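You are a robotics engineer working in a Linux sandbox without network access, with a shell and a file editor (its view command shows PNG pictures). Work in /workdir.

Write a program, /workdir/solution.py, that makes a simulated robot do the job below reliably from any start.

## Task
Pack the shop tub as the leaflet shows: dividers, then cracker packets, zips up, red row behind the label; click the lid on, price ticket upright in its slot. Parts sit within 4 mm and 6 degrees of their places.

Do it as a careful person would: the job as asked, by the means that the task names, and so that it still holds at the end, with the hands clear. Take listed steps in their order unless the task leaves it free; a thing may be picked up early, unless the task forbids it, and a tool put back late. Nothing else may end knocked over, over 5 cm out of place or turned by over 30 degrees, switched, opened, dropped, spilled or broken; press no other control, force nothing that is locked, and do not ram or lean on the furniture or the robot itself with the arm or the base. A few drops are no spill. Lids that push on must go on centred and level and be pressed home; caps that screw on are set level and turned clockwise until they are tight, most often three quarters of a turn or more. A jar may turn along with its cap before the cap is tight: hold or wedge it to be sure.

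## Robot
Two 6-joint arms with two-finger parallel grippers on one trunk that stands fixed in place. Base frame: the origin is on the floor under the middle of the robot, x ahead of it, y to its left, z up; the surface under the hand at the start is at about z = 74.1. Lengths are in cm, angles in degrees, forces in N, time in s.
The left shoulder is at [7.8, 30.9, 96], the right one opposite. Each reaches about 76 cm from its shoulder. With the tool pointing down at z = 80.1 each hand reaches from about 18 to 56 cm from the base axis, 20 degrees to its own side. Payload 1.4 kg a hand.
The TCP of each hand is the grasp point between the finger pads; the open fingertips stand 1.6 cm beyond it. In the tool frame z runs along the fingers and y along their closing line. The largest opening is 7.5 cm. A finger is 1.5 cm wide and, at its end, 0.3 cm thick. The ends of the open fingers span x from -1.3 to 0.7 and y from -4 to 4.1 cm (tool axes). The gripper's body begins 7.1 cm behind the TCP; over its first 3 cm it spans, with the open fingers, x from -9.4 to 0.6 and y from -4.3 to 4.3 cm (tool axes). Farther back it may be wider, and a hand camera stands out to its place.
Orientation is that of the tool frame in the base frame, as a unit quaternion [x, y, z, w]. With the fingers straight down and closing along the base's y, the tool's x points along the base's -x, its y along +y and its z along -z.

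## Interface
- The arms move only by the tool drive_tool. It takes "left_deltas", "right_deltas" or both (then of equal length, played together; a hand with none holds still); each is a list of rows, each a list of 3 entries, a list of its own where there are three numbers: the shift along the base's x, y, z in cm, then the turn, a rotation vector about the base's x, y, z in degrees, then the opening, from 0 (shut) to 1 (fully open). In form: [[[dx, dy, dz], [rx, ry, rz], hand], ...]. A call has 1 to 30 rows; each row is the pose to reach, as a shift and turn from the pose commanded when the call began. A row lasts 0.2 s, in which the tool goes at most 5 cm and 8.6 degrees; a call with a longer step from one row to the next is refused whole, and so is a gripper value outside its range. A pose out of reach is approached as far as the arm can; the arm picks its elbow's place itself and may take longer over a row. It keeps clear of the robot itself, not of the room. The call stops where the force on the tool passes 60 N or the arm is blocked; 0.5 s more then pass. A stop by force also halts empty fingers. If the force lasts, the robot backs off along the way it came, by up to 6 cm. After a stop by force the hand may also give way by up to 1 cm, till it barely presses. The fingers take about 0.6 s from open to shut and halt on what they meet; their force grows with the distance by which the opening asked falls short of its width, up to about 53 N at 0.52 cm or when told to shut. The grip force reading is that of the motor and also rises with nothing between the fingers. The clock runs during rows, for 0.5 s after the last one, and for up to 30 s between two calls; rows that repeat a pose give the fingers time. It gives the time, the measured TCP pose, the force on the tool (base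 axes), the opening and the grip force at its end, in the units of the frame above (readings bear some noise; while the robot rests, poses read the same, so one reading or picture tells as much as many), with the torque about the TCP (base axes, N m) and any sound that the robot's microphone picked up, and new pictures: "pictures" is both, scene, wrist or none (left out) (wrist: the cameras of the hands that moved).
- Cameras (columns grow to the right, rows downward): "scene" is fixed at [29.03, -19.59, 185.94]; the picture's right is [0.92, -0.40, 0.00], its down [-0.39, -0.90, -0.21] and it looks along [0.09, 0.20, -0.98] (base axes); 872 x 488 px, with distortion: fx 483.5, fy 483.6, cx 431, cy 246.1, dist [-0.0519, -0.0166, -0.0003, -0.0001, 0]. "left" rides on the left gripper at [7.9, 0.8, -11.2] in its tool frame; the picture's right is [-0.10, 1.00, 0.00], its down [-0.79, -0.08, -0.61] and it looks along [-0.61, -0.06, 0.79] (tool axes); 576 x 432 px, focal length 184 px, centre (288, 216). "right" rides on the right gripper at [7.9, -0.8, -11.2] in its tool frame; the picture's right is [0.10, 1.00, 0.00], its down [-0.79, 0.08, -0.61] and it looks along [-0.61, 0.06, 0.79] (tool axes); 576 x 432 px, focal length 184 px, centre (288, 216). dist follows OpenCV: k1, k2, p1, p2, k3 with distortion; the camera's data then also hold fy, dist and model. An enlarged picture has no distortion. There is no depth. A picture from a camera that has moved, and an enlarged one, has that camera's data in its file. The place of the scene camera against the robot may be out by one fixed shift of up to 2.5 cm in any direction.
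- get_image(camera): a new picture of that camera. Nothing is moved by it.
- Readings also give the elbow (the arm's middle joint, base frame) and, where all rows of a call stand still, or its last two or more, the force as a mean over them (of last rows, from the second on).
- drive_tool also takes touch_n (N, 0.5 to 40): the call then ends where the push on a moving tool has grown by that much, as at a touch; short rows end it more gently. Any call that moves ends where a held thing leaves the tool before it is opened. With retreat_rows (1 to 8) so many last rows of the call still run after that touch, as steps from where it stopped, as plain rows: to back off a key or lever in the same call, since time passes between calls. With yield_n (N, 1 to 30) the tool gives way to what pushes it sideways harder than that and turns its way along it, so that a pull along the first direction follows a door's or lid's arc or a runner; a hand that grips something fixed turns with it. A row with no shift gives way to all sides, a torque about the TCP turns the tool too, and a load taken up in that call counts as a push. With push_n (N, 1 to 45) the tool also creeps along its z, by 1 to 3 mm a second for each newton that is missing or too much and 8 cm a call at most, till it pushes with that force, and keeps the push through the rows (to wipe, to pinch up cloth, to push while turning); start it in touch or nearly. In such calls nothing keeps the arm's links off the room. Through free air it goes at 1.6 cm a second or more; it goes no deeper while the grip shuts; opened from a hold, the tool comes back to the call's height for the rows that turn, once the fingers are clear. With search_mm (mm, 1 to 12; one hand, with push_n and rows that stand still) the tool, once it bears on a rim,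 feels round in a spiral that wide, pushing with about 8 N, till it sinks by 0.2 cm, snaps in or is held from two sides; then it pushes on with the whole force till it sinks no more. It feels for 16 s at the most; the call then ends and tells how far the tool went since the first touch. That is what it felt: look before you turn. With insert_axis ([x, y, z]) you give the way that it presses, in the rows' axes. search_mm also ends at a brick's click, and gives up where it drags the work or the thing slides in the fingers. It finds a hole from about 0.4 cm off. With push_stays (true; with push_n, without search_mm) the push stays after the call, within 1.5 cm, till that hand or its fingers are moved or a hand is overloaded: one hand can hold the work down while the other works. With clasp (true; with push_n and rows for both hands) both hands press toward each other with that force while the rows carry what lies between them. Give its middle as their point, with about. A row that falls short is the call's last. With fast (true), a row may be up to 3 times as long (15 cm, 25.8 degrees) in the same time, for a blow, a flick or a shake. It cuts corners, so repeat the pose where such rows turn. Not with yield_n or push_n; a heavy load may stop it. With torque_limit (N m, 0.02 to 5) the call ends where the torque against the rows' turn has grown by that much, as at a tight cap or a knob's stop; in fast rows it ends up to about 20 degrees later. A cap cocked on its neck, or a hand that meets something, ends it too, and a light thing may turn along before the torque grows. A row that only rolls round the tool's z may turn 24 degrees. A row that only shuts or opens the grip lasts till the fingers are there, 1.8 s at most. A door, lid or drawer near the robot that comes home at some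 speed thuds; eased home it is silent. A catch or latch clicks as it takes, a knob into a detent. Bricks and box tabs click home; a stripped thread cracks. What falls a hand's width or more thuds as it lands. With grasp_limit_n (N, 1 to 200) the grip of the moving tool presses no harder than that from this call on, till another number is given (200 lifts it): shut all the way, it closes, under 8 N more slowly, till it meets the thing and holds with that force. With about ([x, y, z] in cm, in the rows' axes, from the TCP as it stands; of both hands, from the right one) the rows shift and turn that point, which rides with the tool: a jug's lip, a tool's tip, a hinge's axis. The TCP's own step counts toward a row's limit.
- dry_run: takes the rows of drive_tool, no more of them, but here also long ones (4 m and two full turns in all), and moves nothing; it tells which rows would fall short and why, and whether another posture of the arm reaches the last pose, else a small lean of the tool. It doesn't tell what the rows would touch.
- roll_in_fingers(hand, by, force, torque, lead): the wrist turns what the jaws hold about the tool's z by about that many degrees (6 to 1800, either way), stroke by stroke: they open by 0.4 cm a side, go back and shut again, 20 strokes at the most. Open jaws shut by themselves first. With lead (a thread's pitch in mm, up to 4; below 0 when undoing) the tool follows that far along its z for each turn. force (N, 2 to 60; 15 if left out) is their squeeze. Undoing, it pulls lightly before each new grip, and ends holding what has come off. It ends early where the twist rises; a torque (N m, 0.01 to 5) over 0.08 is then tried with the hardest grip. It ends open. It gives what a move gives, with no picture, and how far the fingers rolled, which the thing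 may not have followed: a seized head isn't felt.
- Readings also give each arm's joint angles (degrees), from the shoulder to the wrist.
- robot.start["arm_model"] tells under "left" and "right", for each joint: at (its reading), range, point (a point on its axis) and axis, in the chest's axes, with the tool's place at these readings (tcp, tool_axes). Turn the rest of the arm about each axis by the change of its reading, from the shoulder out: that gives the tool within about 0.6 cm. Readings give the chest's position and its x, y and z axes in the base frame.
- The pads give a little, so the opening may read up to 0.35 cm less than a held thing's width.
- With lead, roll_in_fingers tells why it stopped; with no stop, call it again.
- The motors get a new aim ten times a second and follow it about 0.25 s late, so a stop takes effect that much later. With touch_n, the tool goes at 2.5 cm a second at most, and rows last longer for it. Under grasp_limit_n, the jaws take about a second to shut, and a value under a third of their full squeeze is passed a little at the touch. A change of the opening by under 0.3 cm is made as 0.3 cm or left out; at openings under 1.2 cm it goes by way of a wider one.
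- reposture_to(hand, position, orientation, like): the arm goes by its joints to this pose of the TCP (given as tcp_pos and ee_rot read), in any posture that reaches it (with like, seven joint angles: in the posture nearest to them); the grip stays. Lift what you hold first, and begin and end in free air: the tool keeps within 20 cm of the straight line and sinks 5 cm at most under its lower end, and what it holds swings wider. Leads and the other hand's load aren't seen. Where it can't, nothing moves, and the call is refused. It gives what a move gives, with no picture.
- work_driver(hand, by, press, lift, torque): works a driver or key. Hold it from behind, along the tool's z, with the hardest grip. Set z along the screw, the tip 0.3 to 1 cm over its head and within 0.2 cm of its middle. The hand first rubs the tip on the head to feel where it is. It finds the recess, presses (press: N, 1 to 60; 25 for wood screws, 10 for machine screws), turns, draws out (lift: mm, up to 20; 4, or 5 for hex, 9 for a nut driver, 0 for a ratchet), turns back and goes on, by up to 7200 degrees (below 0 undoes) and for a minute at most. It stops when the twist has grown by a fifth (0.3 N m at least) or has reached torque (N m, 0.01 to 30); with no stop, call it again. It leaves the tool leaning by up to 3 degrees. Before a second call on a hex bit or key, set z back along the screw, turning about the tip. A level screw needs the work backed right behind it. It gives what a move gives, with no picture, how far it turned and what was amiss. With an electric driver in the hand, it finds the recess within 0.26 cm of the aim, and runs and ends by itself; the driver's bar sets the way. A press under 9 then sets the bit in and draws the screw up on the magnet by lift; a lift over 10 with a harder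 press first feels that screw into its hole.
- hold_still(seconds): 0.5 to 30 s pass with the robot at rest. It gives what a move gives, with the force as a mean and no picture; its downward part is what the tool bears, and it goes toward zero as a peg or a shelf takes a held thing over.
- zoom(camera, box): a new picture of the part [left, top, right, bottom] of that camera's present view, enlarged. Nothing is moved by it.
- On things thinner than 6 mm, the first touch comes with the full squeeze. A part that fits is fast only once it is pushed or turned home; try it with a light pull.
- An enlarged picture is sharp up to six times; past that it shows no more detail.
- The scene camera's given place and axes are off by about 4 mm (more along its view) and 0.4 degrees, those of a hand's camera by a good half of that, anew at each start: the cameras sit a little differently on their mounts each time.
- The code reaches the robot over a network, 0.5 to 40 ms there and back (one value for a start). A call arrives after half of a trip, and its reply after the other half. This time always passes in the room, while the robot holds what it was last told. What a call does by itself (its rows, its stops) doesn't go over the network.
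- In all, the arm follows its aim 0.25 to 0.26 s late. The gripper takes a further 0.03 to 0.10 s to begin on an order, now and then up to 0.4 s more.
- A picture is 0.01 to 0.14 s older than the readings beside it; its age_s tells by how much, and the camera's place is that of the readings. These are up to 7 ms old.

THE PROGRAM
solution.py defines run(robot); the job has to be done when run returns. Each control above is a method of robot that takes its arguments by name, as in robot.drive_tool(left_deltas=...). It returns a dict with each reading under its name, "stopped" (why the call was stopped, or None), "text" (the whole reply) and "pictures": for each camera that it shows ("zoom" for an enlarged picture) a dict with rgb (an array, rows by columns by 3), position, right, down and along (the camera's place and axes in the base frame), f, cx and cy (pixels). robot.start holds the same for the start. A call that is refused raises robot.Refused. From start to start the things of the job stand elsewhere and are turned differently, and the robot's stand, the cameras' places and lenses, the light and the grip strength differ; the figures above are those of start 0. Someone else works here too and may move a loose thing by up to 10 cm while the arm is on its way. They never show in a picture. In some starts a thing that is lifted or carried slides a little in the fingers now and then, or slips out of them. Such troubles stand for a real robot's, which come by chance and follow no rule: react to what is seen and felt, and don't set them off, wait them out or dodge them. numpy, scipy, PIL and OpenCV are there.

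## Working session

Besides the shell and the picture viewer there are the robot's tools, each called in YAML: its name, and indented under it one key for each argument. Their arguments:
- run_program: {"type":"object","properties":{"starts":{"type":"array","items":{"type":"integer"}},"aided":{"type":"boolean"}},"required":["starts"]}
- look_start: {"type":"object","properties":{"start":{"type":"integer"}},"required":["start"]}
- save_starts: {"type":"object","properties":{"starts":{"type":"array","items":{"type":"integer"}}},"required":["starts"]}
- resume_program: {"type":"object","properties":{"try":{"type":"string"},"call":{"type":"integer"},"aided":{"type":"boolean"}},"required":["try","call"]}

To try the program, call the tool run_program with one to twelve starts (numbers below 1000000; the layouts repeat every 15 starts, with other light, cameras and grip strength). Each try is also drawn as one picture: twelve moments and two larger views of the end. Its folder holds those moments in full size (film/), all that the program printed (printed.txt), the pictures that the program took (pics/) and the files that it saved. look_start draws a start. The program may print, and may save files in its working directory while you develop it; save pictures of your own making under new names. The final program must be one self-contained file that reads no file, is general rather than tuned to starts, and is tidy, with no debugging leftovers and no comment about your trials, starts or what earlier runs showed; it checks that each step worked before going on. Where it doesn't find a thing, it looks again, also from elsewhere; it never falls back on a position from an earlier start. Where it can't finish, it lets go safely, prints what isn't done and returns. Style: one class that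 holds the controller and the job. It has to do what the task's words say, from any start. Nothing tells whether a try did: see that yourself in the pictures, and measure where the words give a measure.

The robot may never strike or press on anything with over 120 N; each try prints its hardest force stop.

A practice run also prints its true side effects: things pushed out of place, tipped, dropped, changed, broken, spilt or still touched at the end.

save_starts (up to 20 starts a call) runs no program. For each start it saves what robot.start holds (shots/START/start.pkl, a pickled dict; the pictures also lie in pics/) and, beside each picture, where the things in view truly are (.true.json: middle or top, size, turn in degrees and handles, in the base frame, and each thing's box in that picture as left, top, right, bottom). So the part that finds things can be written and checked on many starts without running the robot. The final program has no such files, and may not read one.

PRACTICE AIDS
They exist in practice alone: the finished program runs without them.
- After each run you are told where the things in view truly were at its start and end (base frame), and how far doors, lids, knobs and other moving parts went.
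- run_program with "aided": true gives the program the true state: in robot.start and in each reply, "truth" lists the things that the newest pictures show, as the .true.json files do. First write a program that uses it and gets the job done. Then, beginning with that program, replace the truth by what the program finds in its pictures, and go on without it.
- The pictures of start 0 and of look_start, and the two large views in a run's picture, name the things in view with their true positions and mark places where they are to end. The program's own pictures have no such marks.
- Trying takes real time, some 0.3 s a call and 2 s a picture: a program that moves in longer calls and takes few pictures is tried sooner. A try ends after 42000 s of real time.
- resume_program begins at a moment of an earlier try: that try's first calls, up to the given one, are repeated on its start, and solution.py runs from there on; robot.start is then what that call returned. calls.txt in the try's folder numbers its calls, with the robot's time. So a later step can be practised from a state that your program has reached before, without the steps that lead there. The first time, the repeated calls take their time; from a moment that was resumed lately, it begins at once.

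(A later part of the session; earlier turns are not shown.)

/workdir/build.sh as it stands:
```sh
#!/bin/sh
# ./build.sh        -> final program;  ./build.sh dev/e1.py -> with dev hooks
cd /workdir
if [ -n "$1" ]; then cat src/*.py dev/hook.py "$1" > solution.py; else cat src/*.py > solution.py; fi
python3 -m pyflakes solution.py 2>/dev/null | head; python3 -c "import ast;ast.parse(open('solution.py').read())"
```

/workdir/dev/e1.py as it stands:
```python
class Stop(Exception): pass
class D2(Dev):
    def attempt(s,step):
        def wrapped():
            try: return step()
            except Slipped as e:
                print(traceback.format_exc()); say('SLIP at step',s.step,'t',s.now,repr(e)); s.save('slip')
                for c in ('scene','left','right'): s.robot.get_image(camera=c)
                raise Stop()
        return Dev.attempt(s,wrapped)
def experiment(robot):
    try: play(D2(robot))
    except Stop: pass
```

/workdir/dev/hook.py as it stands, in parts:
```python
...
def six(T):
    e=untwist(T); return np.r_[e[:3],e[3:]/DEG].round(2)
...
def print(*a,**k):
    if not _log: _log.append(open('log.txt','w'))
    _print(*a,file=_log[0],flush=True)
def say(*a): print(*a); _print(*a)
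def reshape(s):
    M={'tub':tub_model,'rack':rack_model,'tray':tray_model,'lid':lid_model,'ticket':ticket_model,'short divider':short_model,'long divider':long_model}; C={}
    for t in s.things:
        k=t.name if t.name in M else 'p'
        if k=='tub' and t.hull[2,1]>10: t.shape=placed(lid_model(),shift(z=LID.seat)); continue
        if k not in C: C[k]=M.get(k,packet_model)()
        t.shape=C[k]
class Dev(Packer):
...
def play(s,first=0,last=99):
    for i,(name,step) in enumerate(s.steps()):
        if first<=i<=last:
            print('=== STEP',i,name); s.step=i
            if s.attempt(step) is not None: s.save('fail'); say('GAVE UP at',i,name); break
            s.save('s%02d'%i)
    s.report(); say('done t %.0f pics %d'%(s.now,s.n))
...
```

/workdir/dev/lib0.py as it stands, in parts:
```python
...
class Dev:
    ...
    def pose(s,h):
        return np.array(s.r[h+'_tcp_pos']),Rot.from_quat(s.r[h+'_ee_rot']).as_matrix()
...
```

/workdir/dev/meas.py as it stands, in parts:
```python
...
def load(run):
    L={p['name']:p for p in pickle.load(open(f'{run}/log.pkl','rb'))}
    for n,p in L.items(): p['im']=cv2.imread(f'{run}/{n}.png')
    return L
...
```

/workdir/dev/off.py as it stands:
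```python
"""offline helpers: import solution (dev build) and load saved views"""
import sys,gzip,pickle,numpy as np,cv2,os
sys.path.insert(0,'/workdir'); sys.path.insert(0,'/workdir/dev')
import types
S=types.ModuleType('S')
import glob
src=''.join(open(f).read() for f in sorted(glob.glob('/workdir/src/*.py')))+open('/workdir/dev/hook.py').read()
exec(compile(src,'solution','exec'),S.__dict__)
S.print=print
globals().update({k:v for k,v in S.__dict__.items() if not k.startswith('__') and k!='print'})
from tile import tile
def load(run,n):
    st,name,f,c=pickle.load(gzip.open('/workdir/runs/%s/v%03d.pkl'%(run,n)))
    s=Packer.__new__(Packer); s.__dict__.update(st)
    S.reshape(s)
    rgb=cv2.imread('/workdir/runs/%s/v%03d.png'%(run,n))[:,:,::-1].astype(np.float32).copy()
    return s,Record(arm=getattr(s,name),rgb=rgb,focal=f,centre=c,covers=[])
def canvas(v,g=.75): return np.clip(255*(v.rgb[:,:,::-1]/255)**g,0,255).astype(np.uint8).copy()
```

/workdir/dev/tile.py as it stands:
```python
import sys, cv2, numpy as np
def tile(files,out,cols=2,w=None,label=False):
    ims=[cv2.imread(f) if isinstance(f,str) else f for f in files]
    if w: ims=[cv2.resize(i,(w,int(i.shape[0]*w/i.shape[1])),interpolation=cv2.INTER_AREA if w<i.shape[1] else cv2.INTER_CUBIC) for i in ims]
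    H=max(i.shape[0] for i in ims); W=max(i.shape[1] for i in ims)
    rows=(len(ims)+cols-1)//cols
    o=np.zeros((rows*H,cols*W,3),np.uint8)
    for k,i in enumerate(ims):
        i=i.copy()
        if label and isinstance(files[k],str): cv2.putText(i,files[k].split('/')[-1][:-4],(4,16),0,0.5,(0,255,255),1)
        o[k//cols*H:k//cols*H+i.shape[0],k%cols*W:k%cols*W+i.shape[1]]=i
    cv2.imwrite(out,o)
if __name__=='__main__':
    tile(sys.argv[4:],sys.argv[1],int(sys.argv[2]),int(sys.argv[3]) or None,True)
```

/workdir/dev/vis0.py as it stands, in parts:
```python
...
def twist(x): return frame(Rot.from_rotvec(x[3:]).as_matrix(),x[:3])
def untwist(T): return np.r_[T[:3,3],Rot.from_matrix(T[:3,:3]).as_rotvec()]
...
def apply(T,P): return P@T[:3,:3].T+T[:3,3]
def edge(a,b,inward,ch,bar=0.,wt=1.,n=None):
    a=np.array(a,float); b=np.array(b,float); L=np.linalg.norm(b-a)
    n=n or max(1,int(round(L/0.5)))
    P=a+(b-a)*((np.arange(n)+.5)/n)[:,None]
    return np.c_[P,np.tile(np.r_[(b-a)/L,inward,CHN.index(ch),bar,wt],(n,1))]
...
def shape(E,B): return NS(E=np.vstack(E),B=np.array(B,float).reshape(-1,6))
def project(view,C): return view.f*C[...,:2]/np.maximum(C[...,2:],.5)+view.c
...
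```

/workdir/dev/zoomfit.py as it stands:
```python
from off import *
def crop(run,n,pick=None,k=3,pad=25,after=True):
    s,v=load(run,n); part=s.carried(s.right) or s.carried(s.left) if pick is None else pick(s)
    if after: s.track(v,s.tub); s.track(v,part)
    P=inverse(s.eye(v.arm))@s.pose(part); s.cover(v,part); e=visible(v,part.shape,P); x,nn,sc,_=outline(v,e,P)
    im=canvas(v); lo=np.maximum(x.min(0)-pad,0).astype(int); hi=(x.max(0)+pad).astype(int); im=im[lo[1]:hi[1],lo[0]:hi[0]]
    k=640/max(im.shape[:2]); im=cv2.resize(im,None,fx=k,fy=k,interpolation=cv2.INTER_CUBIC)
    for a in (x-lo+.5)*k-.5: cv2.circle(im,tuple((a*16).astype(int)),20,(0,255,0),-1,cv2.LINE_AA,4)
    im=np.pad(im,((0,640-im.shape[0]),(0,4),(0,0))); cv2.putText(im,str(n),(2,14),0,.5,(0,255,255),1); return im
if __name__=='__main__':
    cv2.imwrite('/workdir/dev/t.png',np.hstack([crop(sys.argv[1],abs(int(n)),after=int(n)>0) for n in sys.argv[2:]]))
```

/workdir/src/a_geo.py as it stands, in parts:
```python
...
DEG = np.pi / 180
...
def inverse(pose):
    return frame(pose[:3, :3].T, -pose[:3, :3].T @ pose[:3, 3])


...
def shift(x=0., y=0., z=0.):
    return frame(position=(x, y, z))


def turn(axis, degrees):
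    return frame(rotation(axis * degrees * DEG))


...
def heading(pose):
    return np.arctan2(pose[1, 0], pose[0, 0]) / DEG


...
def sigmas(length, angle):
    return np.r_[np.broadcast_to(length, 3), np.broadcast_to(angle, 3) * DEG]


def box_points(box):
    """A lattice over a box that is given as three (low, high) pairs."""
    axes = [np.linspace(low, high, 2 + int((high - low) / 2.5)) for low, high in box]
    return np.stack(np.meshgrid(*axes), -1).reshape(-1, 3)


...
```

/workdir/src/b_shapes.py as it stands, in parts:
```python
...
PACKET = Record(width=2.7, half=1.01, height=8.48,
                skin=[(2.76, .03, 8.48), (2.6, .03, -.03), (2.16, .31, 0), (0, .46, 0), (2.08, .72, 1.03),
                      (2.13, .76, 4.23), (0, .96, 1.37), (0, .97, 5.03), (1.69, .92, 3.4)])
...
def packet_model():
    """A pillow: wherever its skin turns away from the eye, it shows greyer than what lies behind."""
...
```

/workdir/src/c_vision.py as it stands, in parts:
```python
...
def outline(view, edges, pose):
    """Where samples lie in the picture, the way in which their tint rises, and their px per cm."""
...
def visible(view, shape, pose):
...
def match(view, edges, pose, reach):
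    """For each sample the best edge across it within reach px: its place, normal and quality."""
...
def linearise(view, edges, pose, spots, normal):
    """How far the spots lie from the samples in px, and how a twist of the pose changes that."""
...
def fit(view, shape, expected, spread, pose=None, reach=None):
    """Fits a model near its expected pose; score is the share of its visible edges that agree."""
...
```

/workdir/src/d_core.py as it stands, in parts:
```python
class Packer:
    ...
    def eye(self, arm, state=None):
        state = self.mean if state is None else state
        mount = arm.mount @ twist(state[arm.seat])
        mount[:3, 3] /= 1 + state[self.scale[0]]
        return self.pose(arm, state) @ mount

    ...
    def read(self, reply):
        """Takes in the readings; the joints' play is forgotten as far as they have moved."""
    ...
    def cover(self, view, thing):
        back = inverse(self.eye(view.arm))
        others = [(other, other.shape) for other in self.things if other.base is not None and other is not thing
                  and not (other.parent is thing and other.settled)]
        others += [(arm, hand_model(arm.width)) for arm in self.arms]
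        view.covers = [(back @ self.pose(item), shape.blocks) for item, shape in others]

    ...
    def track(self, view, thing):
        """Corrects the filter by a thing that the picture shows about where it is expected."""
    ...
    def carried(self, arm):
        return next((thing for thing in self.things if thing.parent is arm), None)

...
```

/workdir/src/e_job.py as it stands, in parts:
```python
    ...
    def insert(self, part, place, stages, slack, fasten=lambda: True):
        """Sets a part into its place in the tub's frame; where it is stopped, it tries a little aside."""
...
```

View /workdir/dev/t.png

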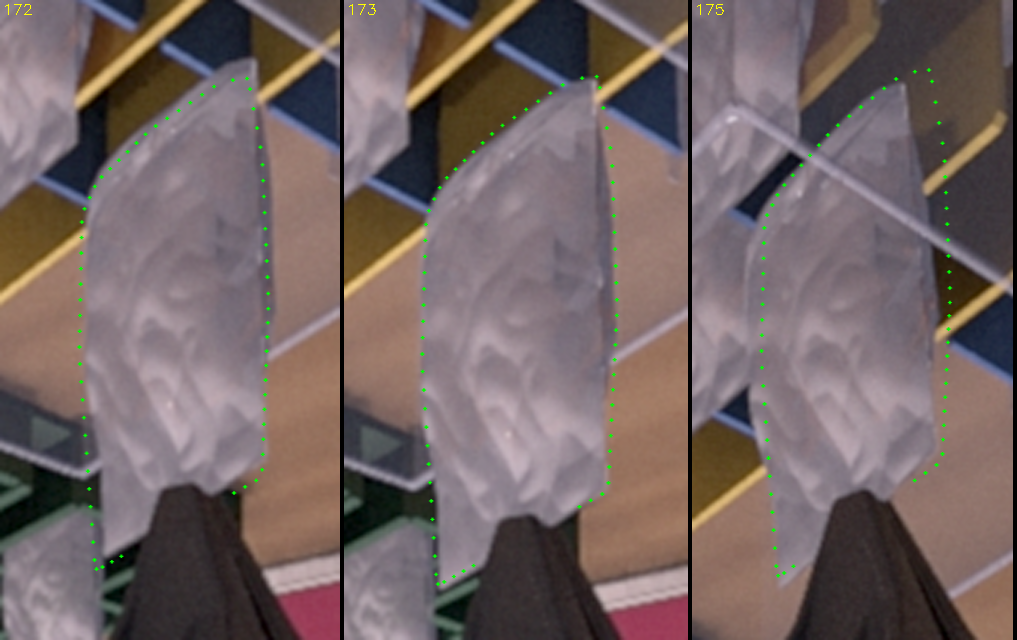

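```bash
cd /workdir && cat > dev/stats.py <<'EOF'
import re,sys,glob,numpy as np
for d in sorted(glob.glob('/workdir/runs/%s_*'%sys.argv[1])):
    txt=open(d+'/log.txt').read(); out=[]
    for blk in txt.split('=== STEP ')[1:]:
        i=int(blk.split()[0]); own=[np.array(m.split(),float) for m in re.findall(r'own \[(.*?)\]',blk)]
        if len(own)<2: continue
        own=np.array(own[:-1]); k=np.abs(own[:,[0,2,4]]).argmax(0); big=own[k,[0,2,4]]
        stops=re.findall(r"err \[\s*\S+\s+\S+\s+(\S+).*'touch_n': 8\} stopped",blk); stops=[s for s in stops if float(s)>.6]
        if abs(big[0])>.45 or abs(big[1])>.5 or abs(big[2])>2.5 or stops: out.append('%d:u%.1f w%.1f p%.0f%s'%(i,*big,' STOP'+','.join(stops[:5]) if stops else ''))
    print(d.split('_')[-1],' | '.join(out))
EOF
python3 dev/stats.py 029; awk '/=== STEP 9/{f=1} f' runs/029_start29/log.txt | grep -v "tub ok" | cut -c1-150 | sed -n 12,48p
```

```text
start15 12:u-0.4 w0.0 p2 STOP4.3 | 15:u-0.9 w-0.2 p7 STOP1.63,4.19
start16 9:u0.2 w-0.3 p-1 STOP4.23 | 15:u-0.1 w-0.2 p1 STOP4.42
start17 20:u-0.1 w-0.2 p0 STOP0.63,0.64
start18 
start21 11:u0.9 w-0.1 p-5 STOP1.43 | 15:u0.8 w-0.2 p-6 STOP4.46 | 18:u1.7 w0.4 p-12 STOP3.84 | 21:u0.3 w-0.0 p1 STOP0.71
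start22 4:u0.2 w-0.1 p1 STOP3.29
start23 9:u1.4 w0.5 p-10 STOP4.46,4.31,4.38,1.66 | 10:u-0.5 w0.0 p2 STOP4.53 | 12:u0.6 w-0.1 p-4 STOP4.44,1.65
start24 
start25 9:u0.9 w0.1 p-8 STOP4.08,4.01,3.99,3.96,4.06 | 12:u-0.3 w0.1 p1 STOP1.66 | 18:u-0.5 w-0.2 p1 | 20:u0.8 w-0.0 p-0
start26 9:u0.5 w-0.3 p-3 STOP4.15 | 14:u-0.6 w-0.6 p3 | 20:u0.3 w-0.4 p3
start28 4:u0.3 w-0.1 p2 STOP3.3
start29 9:u0.1 w-0.5 p-0 STOP3.78,3.61,3.52
  v106 r track tray ok sc 0.89 n 200 sur 2.7 d [-0.28  0.27  0.04  0.26  0.18  0.1 ] f 308
t377.8 r [ 56.31 -34.29  86.47] err [-0.11  0.03 -0.19 -0.16  0.48  0.04] w 2.43 F [-2.1 -0.7 -0.4]   
t379.3 r [ 56.37 -34.41  84.31] err [ 0.03 -0.07  0.19 -0.   -0.02 -0.13] w 2.43 F [-1.3  0.  -0.4] {'touch_n': 12}  
t381.6 r [ 56.42 -34.38  84.31] err [ 0.05  0.02  0.01  0.12 -0.51  0.02] w 0.03 F [1.8 0.4 4.2] {'grasp_limit_n': 12}  
t383.1 r [ 56.32 -34.29  91.16] err [-0.11  0.08 -0.18 -0.18  0.41  0.09] w 0.03 F [ 2.7 -1.1  0.1]   
t388.3 r [32.92  5.08 94.13] err [-0.01 -0.01  0.1   0.1   0.14  0.09] w 0.03 F [0.3 0.1 0.5]   
  v107 l JOLT red packet ok sc 0.81 n 59 sur 1.3 d [-0.04 -0.24 -0.5  -0.77 -0.43  0.2 ] f 603
t389.8 r [33.01  4.94 94.31] err [ 0.03 -0.02 -0.16  0.1   0.24 -0.01] w 0.03 F [-0.8 -0.6 -0.8] {'touch_n': 8}  
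  v108 l track red packet ok sc 0.86 n 63 sur 1.3 d [ 0.08 -0.1  -0.1  -0.22 -0.13  0.01] f 632
  v109 r track red packet ok sc 0.72 n 35 sur 0.2 d [ 0.01  0.03 -0.01  0.06  0.02  0.06] f 332
   miss [ 0.15 -0.04 -0.32 -0.48  0.05  0.01] own [ 0.06 -0.16 -0.45 -0.87 -0.24  0.06]
t394.4 r [33.44  6.26 88.99] err [ 0.41  1.12  3.78  2.9  -1.75 -0.07] w 0.03 F [ 0.1 -1.  -1.1] {'touch_n': 8} stopped in row 3 (right hand): the for
   miss [-1.6   0.72  3.73  1.71  2.82 -0.05] own [ 0.07 -0.16 -0.44 -0.88 -0.22  0.05]
t396.2 r [32.94  4.94 94.42] err [-0.07 -0.18 -0.17 -0.5   0.04 -0.01] w 0.03 F [-0.3  0.3  0. ]   
t398.0 r [33.1   5.07 94.6 ] err [ 0.11 -0.02  0.1  -0.28  0.04 -0.15] w 0.03 F [0.4 0.2 0.6]   
  v112 l track red packet FAIL sc 0.16 n 11 sur 0.1 d [ 0.02 -0.05 -0.03 -0.09 -0.04 -0.  ] f 603
t399.4 r [32.98  5.01 94.48] err [-0.   -0.09 -0.    0.22 -0.14 -0.08] w 0.03 F [-1.2  0.5 -0.2] {'touch_n': 8}  
  v113 l track red packet FAIL sc 0.11 n 8 sur 0.1 d [ 0.02 -0.04 -0.02 -0.08 -0.03 -0.01] f 632
  v114 r track red packet FAIL sc 0.13 n 7 sur 0.0 d [ 0.    0.   -0.   -0.    0.01  0.  ] f 340
   miss [ 0.12  0.03 -0.08  0.17  0.06 -0.02] own [ 0.07 -0.16 -0.43 -0.89 -0.23  0.05]
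t404.0 r [33.13  6.04 88.8 ] err [ 0.14  0.88  3.61  2.35 -0.41  0.4 ] w 0.03 F [-1.2 -1.1  0. ] {'touch_n': 8} stopped in row 3 (right hand): the for
  v115 l track tub FAIL sc 0.04 n 6 sur 0.0 d [-0.   -0.   -0.    0.    0.   -0.01] f 663
  v116 r track tub FAIL sc 0.15 n 13 sur 1.2 d [ 0.08 -0.2  -0.1  -0.27 -0.17  0.04] f 207
   miss [-1.36  0.23  3.67  0.41  2.47  0.3 ] own [ 0.07 -0.16 -0.43 -0.89 -0.23  0.05]
t405.8 r [32.81  4.88 94.29] err [-0.16 -0.22 -0.21 -0.48  0.46  0.1 ] w 0.03 F [-1.1 -1.1 -1.5]   
t407.5 r [33.05  5.07 94.5 ] err [ 0.06 -0.03  0.03 -0.2  -0.24 -0.11] w 0.03 F [ 1.   0.7 -0.4]   
  v117 l track red packet FAIL sc 0.03 n 2 sur 0.0 d [ 0.01 -0.03 -0.01 -0.04 -0.03 -0.  ] f 603
t408.9 r [32.56  4.78 94.53] err [ 0.05 -0.05  0.05 -0.09  0.16 -0.34] w 0.03 F [0.5 0.2 0.2] {'touch_n': 8}  
  v118 l track red packet FAIL sc 0.08 n 5 sur 0.0 d [-0.01  0.01 -0.    0.01  0.02 -0.  ] f 632
  v119 r track tub FAIL sc 0.39 n 38 sur 0.4 d [-0.02 -0.02  0.07  0.01  0.06 -0.01] f 340
  v119 r track red packet FAIL sc 0.11 n 5 sur 0.0 d [-0. -0.  0. -0. -0. -0.] f 340
   miss [ 0.06  0.02  0.06 -0.15 -0.09 -0.36] own [ 0.07 -0.16 -0.43 -0.89 -0.22  0.05]
t413.5 r [32.75  5.47 88.66] err [ 0.25  0.62  3.52  1.55 -0.74  0.28] w 0.03 F [ 0.  -0.1 -0.4] {'touch_n': 8} stopped in row 4 (right hand): the for
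  v120 l track tub FAIL sc 0.25 n 43 sur 0.3 d [ 0.01 -0.02 -0.01 -0.01 -0.   -0.01] f 663
  v121 r track tub FAIL sc 0.32 n 29 sur 0.6 d [-0.   -0.14  0.01 -0.12 -0.04  0.07] f 217
   miss [-0.89  0.41  3.54  0.78  1.54  0.25] own [ 0.07 -0.16 -0.43 -0.89 -0.22  0.05]
t415.4 r [32.52  4.87 94.45] err [ 0.01 -0.1  -0.03 -0.27  0.39  0.24] w 0.03 F [-0.6 -1.7 -1.2]   
```

```bash
cd /workdir && grep "SAVED s08" runs/029_start2[35]/log.txt; python3 -c "
import json;d=json.load(open('shots/30/pics/000_scene.true.json'));print(type(d));print((d if isinstance(d,list) else d.get('things',d))[:2])"; awk '/=== STEP 9/{f=1} /=== STEP 10/{f=0} f' runs/029_start25/log.txt | grep -E "miss|stopped" | cut -c1-120
```

```text
runs/029_start23/log.txt:SAVED s08 t 367.1 call 242
runs/029_start25/log.txt:SAVED s08 t 368.2 call 252
<class 'dict'>
[{'name': 'shop tub', 'centre': [52.2, 3.5, 78.8], 'size': [18.2, 11.5, 9.3], 'yaw': -78.0, 'tilt': 0, 'foot_top_z': [74.1, 83.4], 'box': [368, 177, 482, 301]}, {'name': 'red cracker packet', 'centre': [49.8, -26.6, 78.8], 'size': [5.2, 1.9, 8.2], 'yaw': -62.0, 'tilt': 0, 'foot_top_z': [74.7, 82.8], 'box': [462, 355, 494, 407]}]
   miss [-0.09  0.2   0.15  0.1   0.15 -0.14] own [-0.66 -0.07 -0.03 -0.49  2.83 -0.3 ]
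t417.2 r [31.5   5.36 89.6 ] err [-0.05  0.09  4.08  0.24  0.12 -0.01] w 0.07 F [ 0.  -0.5 -0.3] {'touch_n': 8} stopped 
   miss [-0.17 -0.23  4.2  -0.22  0.23  0.07] own [-0.65 -0.07 -0.02 -0.49  2.81 -0.31]
   miss [ 0.22  0.03 -0.07  0.39 -0.57 -0.46] own [-0.1  -0.07 -0.07 -0.56 -0.23 -0.66]
   miss [-0.12  0.14  0.12 -0.04  0.12  0.13] own [-0.09 -0.06 -0.08 -0.54 -0.4  -0.69]
t429.0 r [31.54  5.35 89.57] err [-0.04  0.1   4.01  0.34  0.06  0.32] w 0.07 F [ 0.5 -0.1  0.9] {'touch_n': 8} stopped 
   miss [-0.04 -0.08  4.11 -0.13  0.22  0.16] own [-0.09 -0.06 -0.08 -0.54 -0.39 -0.69]
   miss [ 0.01 -0.   -0.05 -0.11 -0.27  0.13] own [-0.06 -0.06 -0.06 -0.52 -0.61 -0.74]
t438.7 r [31.46  5.18 89.53] err [-0.13  0.07  3.99  0.4  -0.41  0.19] w 0.07 F [-0.8 -0.7  0.2] {'touch_n': 8} stopped 
   miss [-0.09 -0.06  4.1   0.4   0.36  0.13] own [-0.06 -0.06 -0.06 -0.52 -0.6  -0.73]
   miss [0.04 0.09 0.04 0.11 0.02 0.27] own [-0.04 -0.06 -0.07 -0.54 -0.67 -0.75]
t448.6 r [31.63  5.5  89.49] err [ 0.07  0.06  3.96  0.18 -0.19 -0.25] w 0.07 F [-0.3 -1.2  0.2] {'touch_n': 8} stopped 
   miss [-0.06  0.06  4.03  0.13  0.15 -0.32] own [-0.04 -0.06 -0.07 -0.54 -0.67 -0.74]
   miss [ 0.1  -0.07  0.06  0.34 -0.79  0.22] own [ 0.35 -0.05  0.07 -0.48 -3.79 -0.72]
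t458.3 r [31.65  5.24 89.51] err [-0.1   0.08  4.06 -0.19  0.23  0.3 ] w 0.07 F [-0.5 -0.4  0. ] {'touch_n': 8} stopped 
   miss [-0.05 -0.15  4.22 -0.21 -0.16  0.29] own [ 0.35 -0.05  0.07 -0.48 -3.79 -0.72]
   miss [ 0.46  0.03 -0.29 -0.08 -3.39  0.2 ] own [ 0.88 -0.08  0.06 -0.58 -8.07 -0.58]
   miss [ 0.07  0.03 -0.    0.14  0.04 -0.1 ] own [ 0.89 -0.08  0.09 -0.55 -8.16 -0.61]
   miss [-0.01  0.07  0.24  0.3   0.23 -0.17] own [ 0.89 -0.08  0.1  -0.56 -8.17 -0.61]
   miss [-0.05 -0.04  0.07 -0.24  0.   -0.12] own [ 0.89 -0.08  0.1  -0.56 -8.17 -0.61]
   miss [0. 0. 0. 0. 0. 0.] own [0. 0. 0. 0. 0. 0.]
```

```bash
cd /workdir && cat > dev/e2.py <<'EOF'
class Spy(Counting):
    def __getattr__(s,k):
        def f(**o):
            s.calls+=1; r=getattr(s.r,k)(**o)
            if r.get('truth'): s.truth=r['truth']
            return r
        return f
class D2(Dev):
    def inspect(s,part):
        r=Dev.inspect(s,part); T=s.robot.truth
        tub=[t for t in T if t['name']=='shop tub'][0]; k=tub['size'][0]/18.88
        P=shift(*tub['centre'][:2],tub['foot_top_z'][0])@turn(W,tub['yaw'])
        est=(inverse(s.pose(s.tub))@s.pose(part)@shift(z=PACKET.height/2))
        for t in T:
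            c=apply(inverse(P),t['centre'])/k
            if 'packet' in t['name'] and np.linalg.norm(c-est[:3,3])<2: say('est',six(est),'true',c,t['tilt'],t['yaw']-tub['yaw'],np.array(t['size'])/k)
        if not hasattr(s,'once'):
            s.once=1
            for t in T:
                if 'divider' in t['name'] or 'red' in t['name']: say(t['name'],apply(inverse(P),t['centre'])/k,t['tilt'],t['yaw']-tub['yaw'])
        return r
def experiment(robot):
    robot=Spy(robot.r); s=D2.load(robot,'/workdir/runs/029_start25/s08.pkl'); play(s,9,9)
EOF
./build.sh dev/e2.py
```

```text
(no output)
```

resume_program:
  try: "029_start25"
  call: 252
  aided: true

```text
start 25: the program ran to its end; ended at 458 s after 73 calls; force stops 0; side effects: none; picture: runs/031_start25/film.png
truly, at the start (base frame, cm): shop tub middle [55.3, -2.6, 79.5], turned -88.0 degrees; red cracker packet middle [49.8, -26.5, 79.5], turned -92.0 degrees; red cracker packet middle [59.4, -20.2, 79.5], turned -92.0 degrees; red cracker packet middle [44.9, -33.0, 79.5], turned -92.0 degrees; orange cracker packet middle [45.4, -19.7, 79.5], turned -92.0 degrees; orange cracker packet middle [58.9, -33.5, 79.5], turned -92.0 degrees; orange cracker packet middle [54.5, -26.7, 79.5], turned -92.0 degrees; green cracker packet middle [54.7, -20.1, 79.5], turned -92.0 degrees; green cracker packet middle [45.2, -26.4, 79.5], turned -92.0 degrees; green cracker packet middle [54.3, -33.3, 79.5], turned -92.0 degrees; white cracker packet middle [59.2, -26.8, 79.5], turned -92.0 degrees; white cracker packet middle [50.1, -19.9, 79.5], turned -92.0 degrees; white cracker packet middle [49.6, -33.1, 79.5], turned -92.0 degrees; short divider middle [45.1, 32.4, 77.9],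 turned -76.0 degrees; short divider middle [47.5, 33.0, 77.9], turned -76.0 degrees; long divider middle [49.8, 33.5, 77.9], turned -76.0 degrees
truly, at the end (base frame, cm): shop tub middle [35.9, -1.1, 79.5], turned -90.0 degrees; red cracker packet middle [31.7, -1.3, 79.3], turned -90.0 degrees; red cracker packet middle [31.6, 4.5, 79.3], turned -89.0 degrees; red cracker packet middle [31.6, -7.1, 79.3], turned -90.0 degrees; orange cracker packet middle [43.4, -20.0, 79.5], turned -92.0 degrees; orange cracker packet middle [57.0, -33.8, 79.5], turned -92.0 degrees; orange cracker packet middle [52.5, -27.0, 79.5], turned -92.0 degrees; green cracker packet middle [52.8, -20.4, 79.5], turned -92.0 degrees; green cracker packet middle [42.9, -26.7, 79.5], turned -92.0 degrees; green cracker packet middle [52.3, -33.6, 79.5], turned -92.0 degrees; white cracker packet middle [57.2, -27.1, 79.5], turned -92.0 degrees; white cracker packet middle [48.1, -20.2, 79.5], turned -92.0 degrees; white cracker packet middle [47.7, -33.4, 79.5], turned -92.0 degrees; short divider middle [36.0, -4.1, 77.8], turned 1.0 degrees; short divider middle [35.9, 1.8, 77.8], turned 0.0 degrees; long divider middle [38.7, -1.1, 77.8], turned -89.0 degrees
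SETBACK step 9 OutOfReach('the tray is out of reach')
est [-6.28 -4.25 14.91  0.33  0.34 -0.13] true [-6.37 -4.22 15.06] 3 0.0 [5.36 2.06 8.46]
red cracker packet [ 0.13 -4.23  4.64] 0 0.0
red cracker packet [-6.37 -4.22 15.06] 3 0.0
red cracker packet [ 6.22 -4.34  4.64] 0 0.0
short divider [3.1  0.15 3.1 ] 0 90.0
short divider [-3.09  0.16  3.1 ] 0 90.0
long divider [-0.05  2.99  3.1 ] 1 0.0
est [-6.18 -4.32 14.77  0.09 -0.26 -0.13] true [-6.26 -4.22 14.86] 4 0.0 [5.36 2.06 8.46]
est [-6.24 -4.66  9.51 -0.39 -0.02  0.06] true [-5.96 -4.64  9.7 ] 8 0.0 [5.36 2.06 8.46]
est [-5.98 -4.36 14.59  0.18 -0.5  -0.17] true [-6.06 -4.33 14.75] 5 0.0 [5.36 2.06 8.46]
est [-6.39 -4.42  9.24 -0.15  0.74  0.05] true [-5.96 -4.44  9.49] 10 0.0 [5.36 2.06 8.46]
est [-5.89 -4.4  14.6  -0.26 -3.31 -0.07] true [-5.96 -4.33 14.75] 7 0.0 [5.36 2.06 8.46]
est [-5.9  -4.42 14.64  0.08 -0.2  -0.12] true [-5.96 -4.33 14.75] 4 0.0 [5.36 2.06 8.46]
est [-6.08 -4.44  9.6   0.04  0.34 -0.11] true [-5.96 -4.44  9.8 ] 5 0.0 [5.36 2.06 8.46]
est [-6.1  -4.27 14.65  0.23 -0.36 -0.2 ] true [-5.96 -4.23 14.86] 6 0.0 [5.36 2.06 8.46]
est [-6.16 -4.31 14.62  0.12  0.06 -0.19] true [-6.06 -4.23 14.75] 5 0.0 [5.36 2.06 8.46]
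est [-6.26 -4.41  5.69 -0.03  0.57  0.55] true [-6.16 -4.33  5.88] 5 1.0 [5.36 2.06 8.46]
est [-6.1  -4.36  4.56  0.    0.    0.  ] true [-5.78 -4.44  4.64] 0 1.0 [5.36 2.06 8.46]
done t 458 pics 152
real 109 s
```

```bash
cd /workdir/dev && cat > pkviews.py <<'EOF'
import re,glob
def views(prefix='029'):
    """(run, step, [view numbers before the first descent])"""
    out=[]
    for d in sorted(glob.glob('/workdir/runs/%s_*'%prefix)):
        for blk in open(d+'/log.txt').read().split('=== STEP ')[1:]:
            i=int(blk.split()[0])
            if not 7<=i<=18: continue
            ns=[]
            for l in blk.split('\n'):
                m=re.match(r'  v(\d+) (.) \S+ \w+ packet',l)
                if m: ns.append((int(m.group(1)),m.group(2)))
                if 'miss' in l and ns: break
            if ns: out.append((d.split('/')[-1],i,ns))
    return out
EOF
python3 - <<'EOF'
from zoomfit import *
from pkviews import views
V_=views(); rows=[]
for run in ('029_start15','029_start18'):
    ims=[crop(r,ns[0][0],after=False) for r,i,ns in V_ if r==run and i in (7,9,12,14,16,18)]
    rows.append(np.hstack(ims))
w=max(r.shape[1] for r in rows); im=np.vstack([np.pad(r,((0,0),(0,w-r.shape[1]),(0,0))) for r in rows])
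cv2.imwrite('t.png',cv2.resize(im,None,fx=.75,fy=.75,interpolation=cv2.INTER_AREA)); print(len(V_))
EOF
```

```text
106
```

View /workdir/dev/t.png

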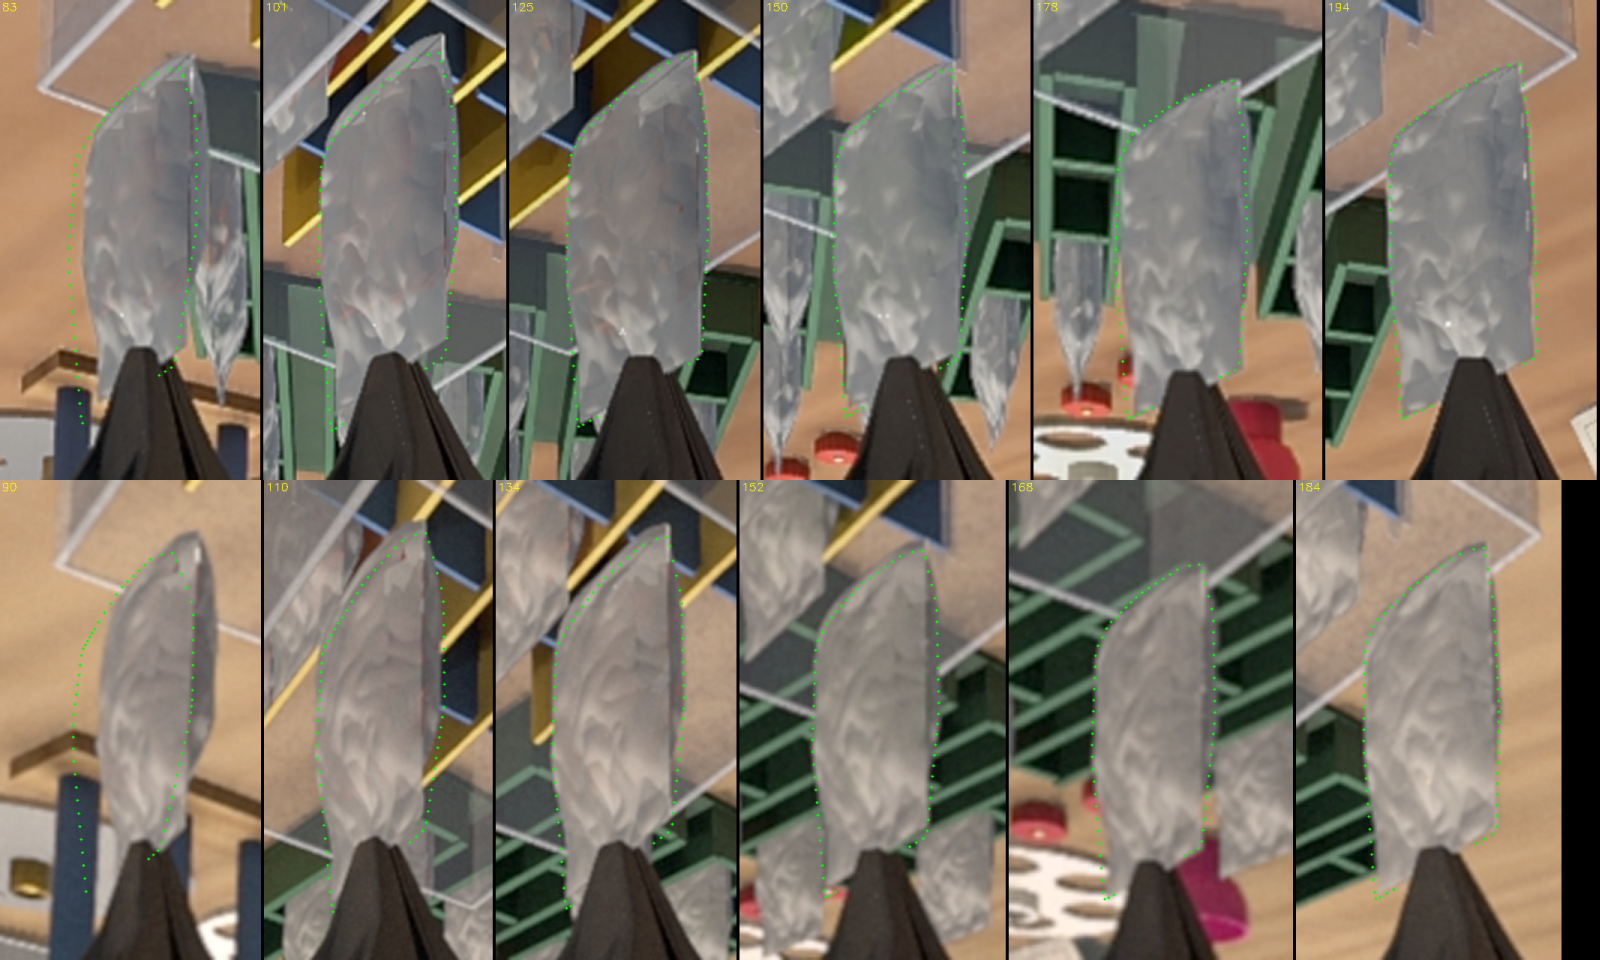

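```bash
cd /workdir/dev && cat > pkdata.py <<'EOF'
from off import *
from pkviews import views
D=[]
for run,i,ns in views():
    if i<9 or run=='029_start26': continue
    item=[]
    for n,c in ns[:3]:
        s,v=load(run,n); part=s.carried(s.right)
        if part is None: continue
        s.track(v,s.tub); s.cover(v,part)
        P=inverse(s.eye(v.arm))@s.pose(s.right)@part.base
        x=project(v,apply(P,box_points(part.hull))); lo=np.maximum(x.min(0)-40,0).astype(int); hi=(x.max(0)+40).astype(int)
        item.append(dict(n=n,cam=c,P=P,rgb=v.rgb[lo[1]:hi[1],lo[0]:hi[0]].astype(np.uint8),focal=v.focal,centre=v.centre-lo,covers=v.covers[-2:],flip=abs(heading(inverse(s.pose(s.tub))@s.pose(part)))>90))
    D.append((run,i,item))
pickle.dump(D,open('pk.pkl','wb')); print(len(D),sum(d[2][0]['flip'] for d in D))
EOF
python3 pkdata.py; python3 - <<'EOF'
import sys; sys.path.insert(0,'/workdir/dev')
from off import *
D=pickle.load(open('/workdir/dev/pk.pkl','rb'))
# mean own-camera picture in the plane through the packet facing the camera
out=[]
for flip in (0,1):
  for k in (3,17):
    it=[d for d in D if d[2][0]['flip']==flip][k][2]; d=[x for x in it if x['cam']=='r'][0]; v=Record(**d); v.rgb=v.rgb.astype(np.float32)
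    im=cv2.resize(canvas(v),None,fx=3,fy=3,interpolation=cv2.INTER_CUBIC); e=visible(v,packet_model(),v.P); x=outline(v,e,v.P)[0]
    for a in (x+.5)*3-.5: cv2.circle(im,tuple((a*16).astype(int)),16,(0,255,0),-1,cv2.LINE_AA,4)
    out.append(im[60:660,80:330])
cv2.imwrite('/workdir/dev/t.png',np.hstack(out))
EOF
```

```text
75 20
```

View /workdir/dev/t.png

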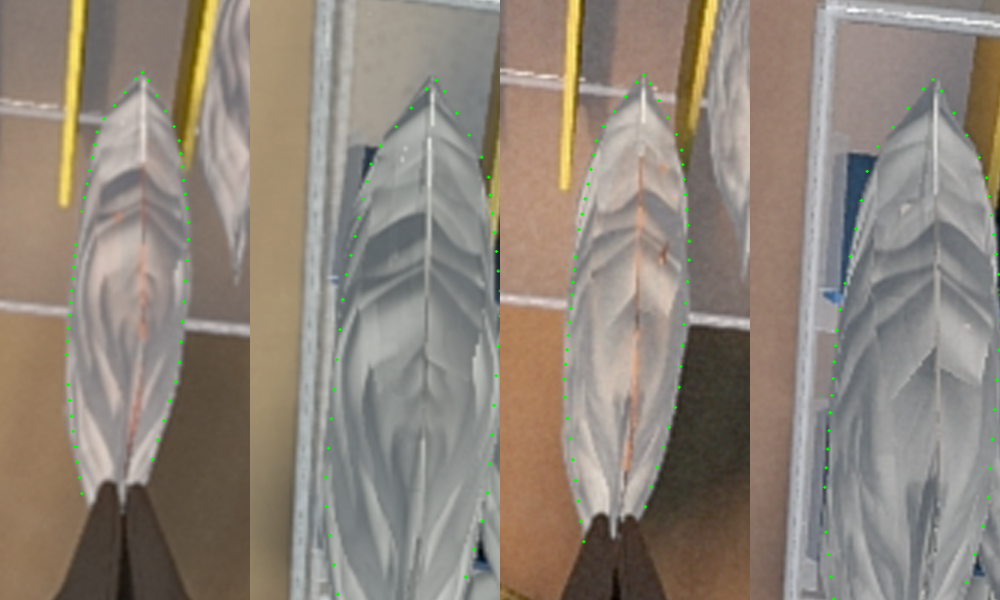

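```bash
cd /workdir/dev && cat > pkfit.py <<'EOF'
from off import *
import scipy.sparse as sp, scipy.sparse.linalg as spl
D=pickle.load(open('/workdir/dev/pk.pkl','rb'))
for _,_,it in D:
    for d in it: d['view']=Record(**d); d['view'].rgb=d['rgb'].astype(np.float32)
SG=[(e,s,1) for e in (-1,1) for s in (-1,1)]
def build(skin,fin=True):
    pts=np.array([np.multiply(p,g) for p in skin for g in SG]); hull=ConvexHull(pts); E=[];B=[]
    for face,corners in enumerate(hull.simplices):
        for k,other in enumerate(hull.neighbors[face]):
            nn=hull.equations[[face,other],:3]; a,b=np.delete(corners,k)
            if face<other and nn[0]@nn[1]<.999 and (pts[a,2]>7)==(pts[b,2]>7):
                e=edge(pts[a],pts[b],nn[0],'grey',nn[1],rough=.09,step=.35); t=(np.arange(len(e))+.5)/len(e)
                J=np.zeros((len(e),3,len(skin)*3))
                for idx,w in ((a,1-t),(b,t)):
                    for c in range(3): J[:,c,idx//4*3+c]+=w*SG[idx%4][c]
                E.append(e);B.append(J)
    if fin:
        for end in (-1,1):
            for side in (-1,1):
                e=edge((end*skin[0][0],0,7.2),(end*skin[0][0],0,8.3),end*U,'grey',side*V,rough=.09,step=.3); J=np.zeros((len(e),3,len(skin)*3)); J[:,0,0]=end; E.append(e);B.append(J)
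    E=np.vstack(E); return Record(edges=np.c_[E,np.arange(len(E))],blocks=np.zeros((0,3,2)),inner=np.zeros((0,3,2))),np.vstack(B)
if __name__=='__main__':
    skin=np.array([(2.7,.03,8.48),(2.6,.03,0),(2.62,.03,5.5),(2.16,.31,0),(0,.46,0),(2.08,.72,1.03),(2.13,.76,4.23),(0,.96,1.37),(0,.97,5.03),(1.69,.92,3.4),(2.,.6,5.5)]); s0=skin.copy()
    lever=np.eye(6); lever[:3,3:]=np.cross((0,0,9.48),np.eye(3)).T
    C=lever*sigmas((.2,.05,.2),(.6,.5,.5))**2@lever.T; Lp=np.linalg.cholesky(np.linalg.inv(C)).T
    X=np.zeros((len(D),6)); Y=np.zeros((len(D),3)); ns=skin.size
    for reach in (9,7,5,4,3,3,2,2):
        M,B=build(skin); H=np.zeros((ns+9*len(D),)*2); g=np.zeros(len(H)); res=[]
        for i,(_,_,it) in enumerate(D):
            sl=np.r_[np.arange(ns),ns+9*i+np.arange(9)]
            for d in it[1:]:
                v=d['view']; left=d['cam']=='l'; P=d['P']@twist(X[i]+np.r_[Y[i]*left,0,0,0]); e=visible(v,M,P)
                spots,nrm,q=match(v,e,P,reach); miss,slope,sc=linearise(v,e,P,spots,nrm)
                w=q/(1+(miss/max(reach/3,1))**2)**2/(.06*sc)**2/3
                J=np.c_[np.einsum('nc,nck->nk',slope[:,:3],B[e[:,-1].astype(int)]),slope,slope[:,:3]*left]
                H[np.ix_(sl,sl)]+=J.T@(J*w[:,None]); g[sl]+=J.T@(w*miss); res.append((np.abs(miss/sc)<.05)*q)
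            a=ns+9*i; H[a:a+6,a:a+6]+=Lp.T@Lp; g[a:a+6]-=Lp.T@Lp@X[i]; H[a+6:a+9,a+6:a+9]+=np.eye(3)/.08**2; g[a+6:a+9]-=Y[i]/.08**2
        pr=np.full(skin.shape,1/.15**2); pr[:3,1]=1e6; pr[2,2]=1e6; pr[skin[:,0]==0,0]=1e9; pr=pr.ravel()
        H[np.arange(ns),np.arange(ns)]+=pr; g[:ns]-=pr*(skin-s0).ravel()
        dx=np.linalg.solve(H,g); z=skin[:,0]==0; skin=skin+dx[:ns].reshape(-1,3); skin[z,0]=0; X+=dx[ns:].reshape(-1,9)[:,:6]; Y+=dx[ns:].reshape(-1,9)[:,6:]
        print(reach,'agree %.3f'%np.concatenate(res).mean(),'X',X.mean(0)/sigmas(1,1),X.std(0)/sigmas(1,1),'Y',Y.mean(0),Y.std(0))
    print(skin.round(2).tolist()); fl=np.array([d[2][0]['flip'] for d in D]); print(X[fl].mean(0)/sigmas(1,1),X[~fl].mean(0)/sigmas(1,1))
    for k in range(3): m=np.array([(d[1]-7)%3==k for d in D])&~fl; print('col',k,X[m].mean(0)/sigmas(1,1),Y[m].mean(0))
EOF
python3 pkfit.py
```

```text
9 agree 0.345 X [-0.06 -0.   -0.   -0.04  0.01  0.04] [0.09 0.02 0.06 0.12 0.1  0.15] Y [-0. -0. -0.] [0.02 0.03 0.01]
7 agree 0.625 X [-0.07 -0.01 -0.   -0.05  0.02  0.03] [0.12 0.02 0.08 0.13 0.12 0.13] Y [-0. -0. -0.] [0.02 0.03 0.01]
5 agree 0.692 X [-0.08 -0.01  0.   -0.04  0.03  0.02] [0.12 0.02 0.08 0.13 0.11 0.12] Y [-0. -0. -0.] [0.02 0.03 0.01]
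4 agree 0.707 X [-0.07 -0.01  0.   -0.04  0.03  0.02] [0.12 0.02 0.09 0.12 0.1  0.11] Y [-0. -0. -0.] [0.02 0.03 0.01]
3 agree 0.708 X [-0.07 -0.    0.   -0.03  0.03  0.01] [0.11 0.02 0.09 0.11 0.09 0.1 ] Y [-0.  0. -0.] [0.02 0.03 0.01]
3 agree 0.701 X [-0.07 -0.    0.   -0.03  0.03  0.01] [0.11 0.02 0.09 0.11 0.09 0.1 ] Y [-0.  0. -0.] [0.01 0.03 0.01]
2 agree 0.700 X [-0.07 -0.    0.   -0.03  0.03  0.01] [0.11 0.02 0.09 0.11 0.09 0.1 ] Y [-0.  0. -0.] [0.01 0.03 0.01]
2 agree 0.698 X [-0.07 -0.    0.   -0.03  0.03  0.01] [0.11 0.02 0.09 0.11 0.09 0.1 ] Y [-0.  0. -0.] [0.01 0.03 0.01]
[[2.76, 0.03, 8.38], [2.63, 0.03, -0.16], [2.62, 0.03, 5.5], [2.08, 0.41, -0.05], [0.0, 0.48, -0.04], [2.17, 0.72, 1.15], [2.06, 0.84, 4.49], [0.0, 0.96, 1.37], [0.0, 1.0, 5.12], [1.63, 0.99, 3.4], [2.0, 0.6, 5.5]]
[ 0.05 -0.01  0.02 -0.    0.01  0.04] [-0.11 -0.   -0.   -0.05  0.03  0.  ]
col 0 [-0.1   0.    0.03 -0.01  0.07 -0.05] [-0.01  0.01  0.  ]
col 1 [-0.08 -0.   -0.04 -0.05 -0.02  0.02] [-0.01  0.01 -0.01]
col 2 [-0.14 -0.01  0.   -0.06  0.04  0.02] [-0.01  0.01 -0.01]
```

```bash
cd /workdir/dev && cat > pkeval.py <<'EOF'
from pkfit import *
skin=np.array([[2.76, 0.03, 8.38], [2.63, 0.03, -0.16], [2.08, 0.41, -0.05], [0.0, 0.48, -0.04], [2.17, 0.72, 1.15], [2.06, 0.84, 4.49], [0.0, 0.96, 1.37], [0.0, 1.0, 5.12], [1.63, 0.99, 3.4]])
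lever=np.eye(6); lever[:3,3:]=np.cross((0,0,9.48),np.eye(3)).T
def ev(M,sig,name):
    C0=lever*sig**2@lever.T; R=[]
    for run,i,it in D:
        x=np.zeros(6); C=C0.copy(); sc=[]
        for d in it[1:]:
            f=fit(d['view'],M,d['P']@twist(x),C); x=untwist(inverse(d['P'])@f.pose); C=np.linalg.inv(np.linalg.inv(C)+f.information); sc.append(f.score)
        sg=-1 if it[0]['flip'] else 1
        R.append([x[0]*sg,x[2],x[4]/DEG*sg,*sc[:2],(i-7)%3])
    R=np.array(R); print(name,'mean',R.mean(0)[:5],'sd',R.std(0)[:5],'max',np.abs(R).max(0)[:3],'min sc',R[:,3:5].min(0),'left col',R[R[:,5]==2].mean(0)[:3])
for sig in (sigmas((.55,.07,.55),(1.2,6,1.2)),sigmas((.3,.05,.3),(.6,2,.6))):
    ev(packet_model(),sig,'old'); ev(build(skin)[0],sig,'new'); ev(build(skin,False)[0],sig,'nofin')
EOF
python3 pkeval.py
```

```text
old mean [-0.13 -0.11  0.27  0.75  0.68] sd [0.14 0.12 0.63 0.12 0.12] max [0.6  0.62 2.15] min sc [0.37 0.41] left col [-0.18 -0.13  0.46]
new mean [-0.12 -0.    0.04  0.85  0.75] sd [0.11 0.12 0.48 0.12 0.11] max [0.61 0.53 2.44] min sc [0.51 0.5 ] left col [-0.15 -0.03  0.11]
nofin mean [-0.12 -0.    0.07  0.86  0.76] sd [0.12 0.12 0.55 0.11 0.11] max [0.62 0.52 2.49] min sc [0.49 0.52] left col [-0.15 -0.03  0.1 ]
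old mean [-0.12 -0.09  0.27  0.74  0.68] sd [0.1  0.1  0.31 0.13 0.12] max [0.44 0.37 1.14] min sc [0.31 0.41] left col [-0.15 -0.11  0.36]
new mean [-0.12  0.    0.14  0.84  0.75] sd [0.11 0.1  0.29 0.12 0.11] max [0.42 0.32 1.18] min sc [0.48 0.49] left col [-0.14 -0.01  0.19]
nofin mean [-0.12  0.01  0.21  0.86  0.76] sd [0.11 0.1  0.31 0.11 0.11] max [0.43 0.32 1.27] min sc [0.44 0.52] left col [-0.15 -0.01  0.27]
```

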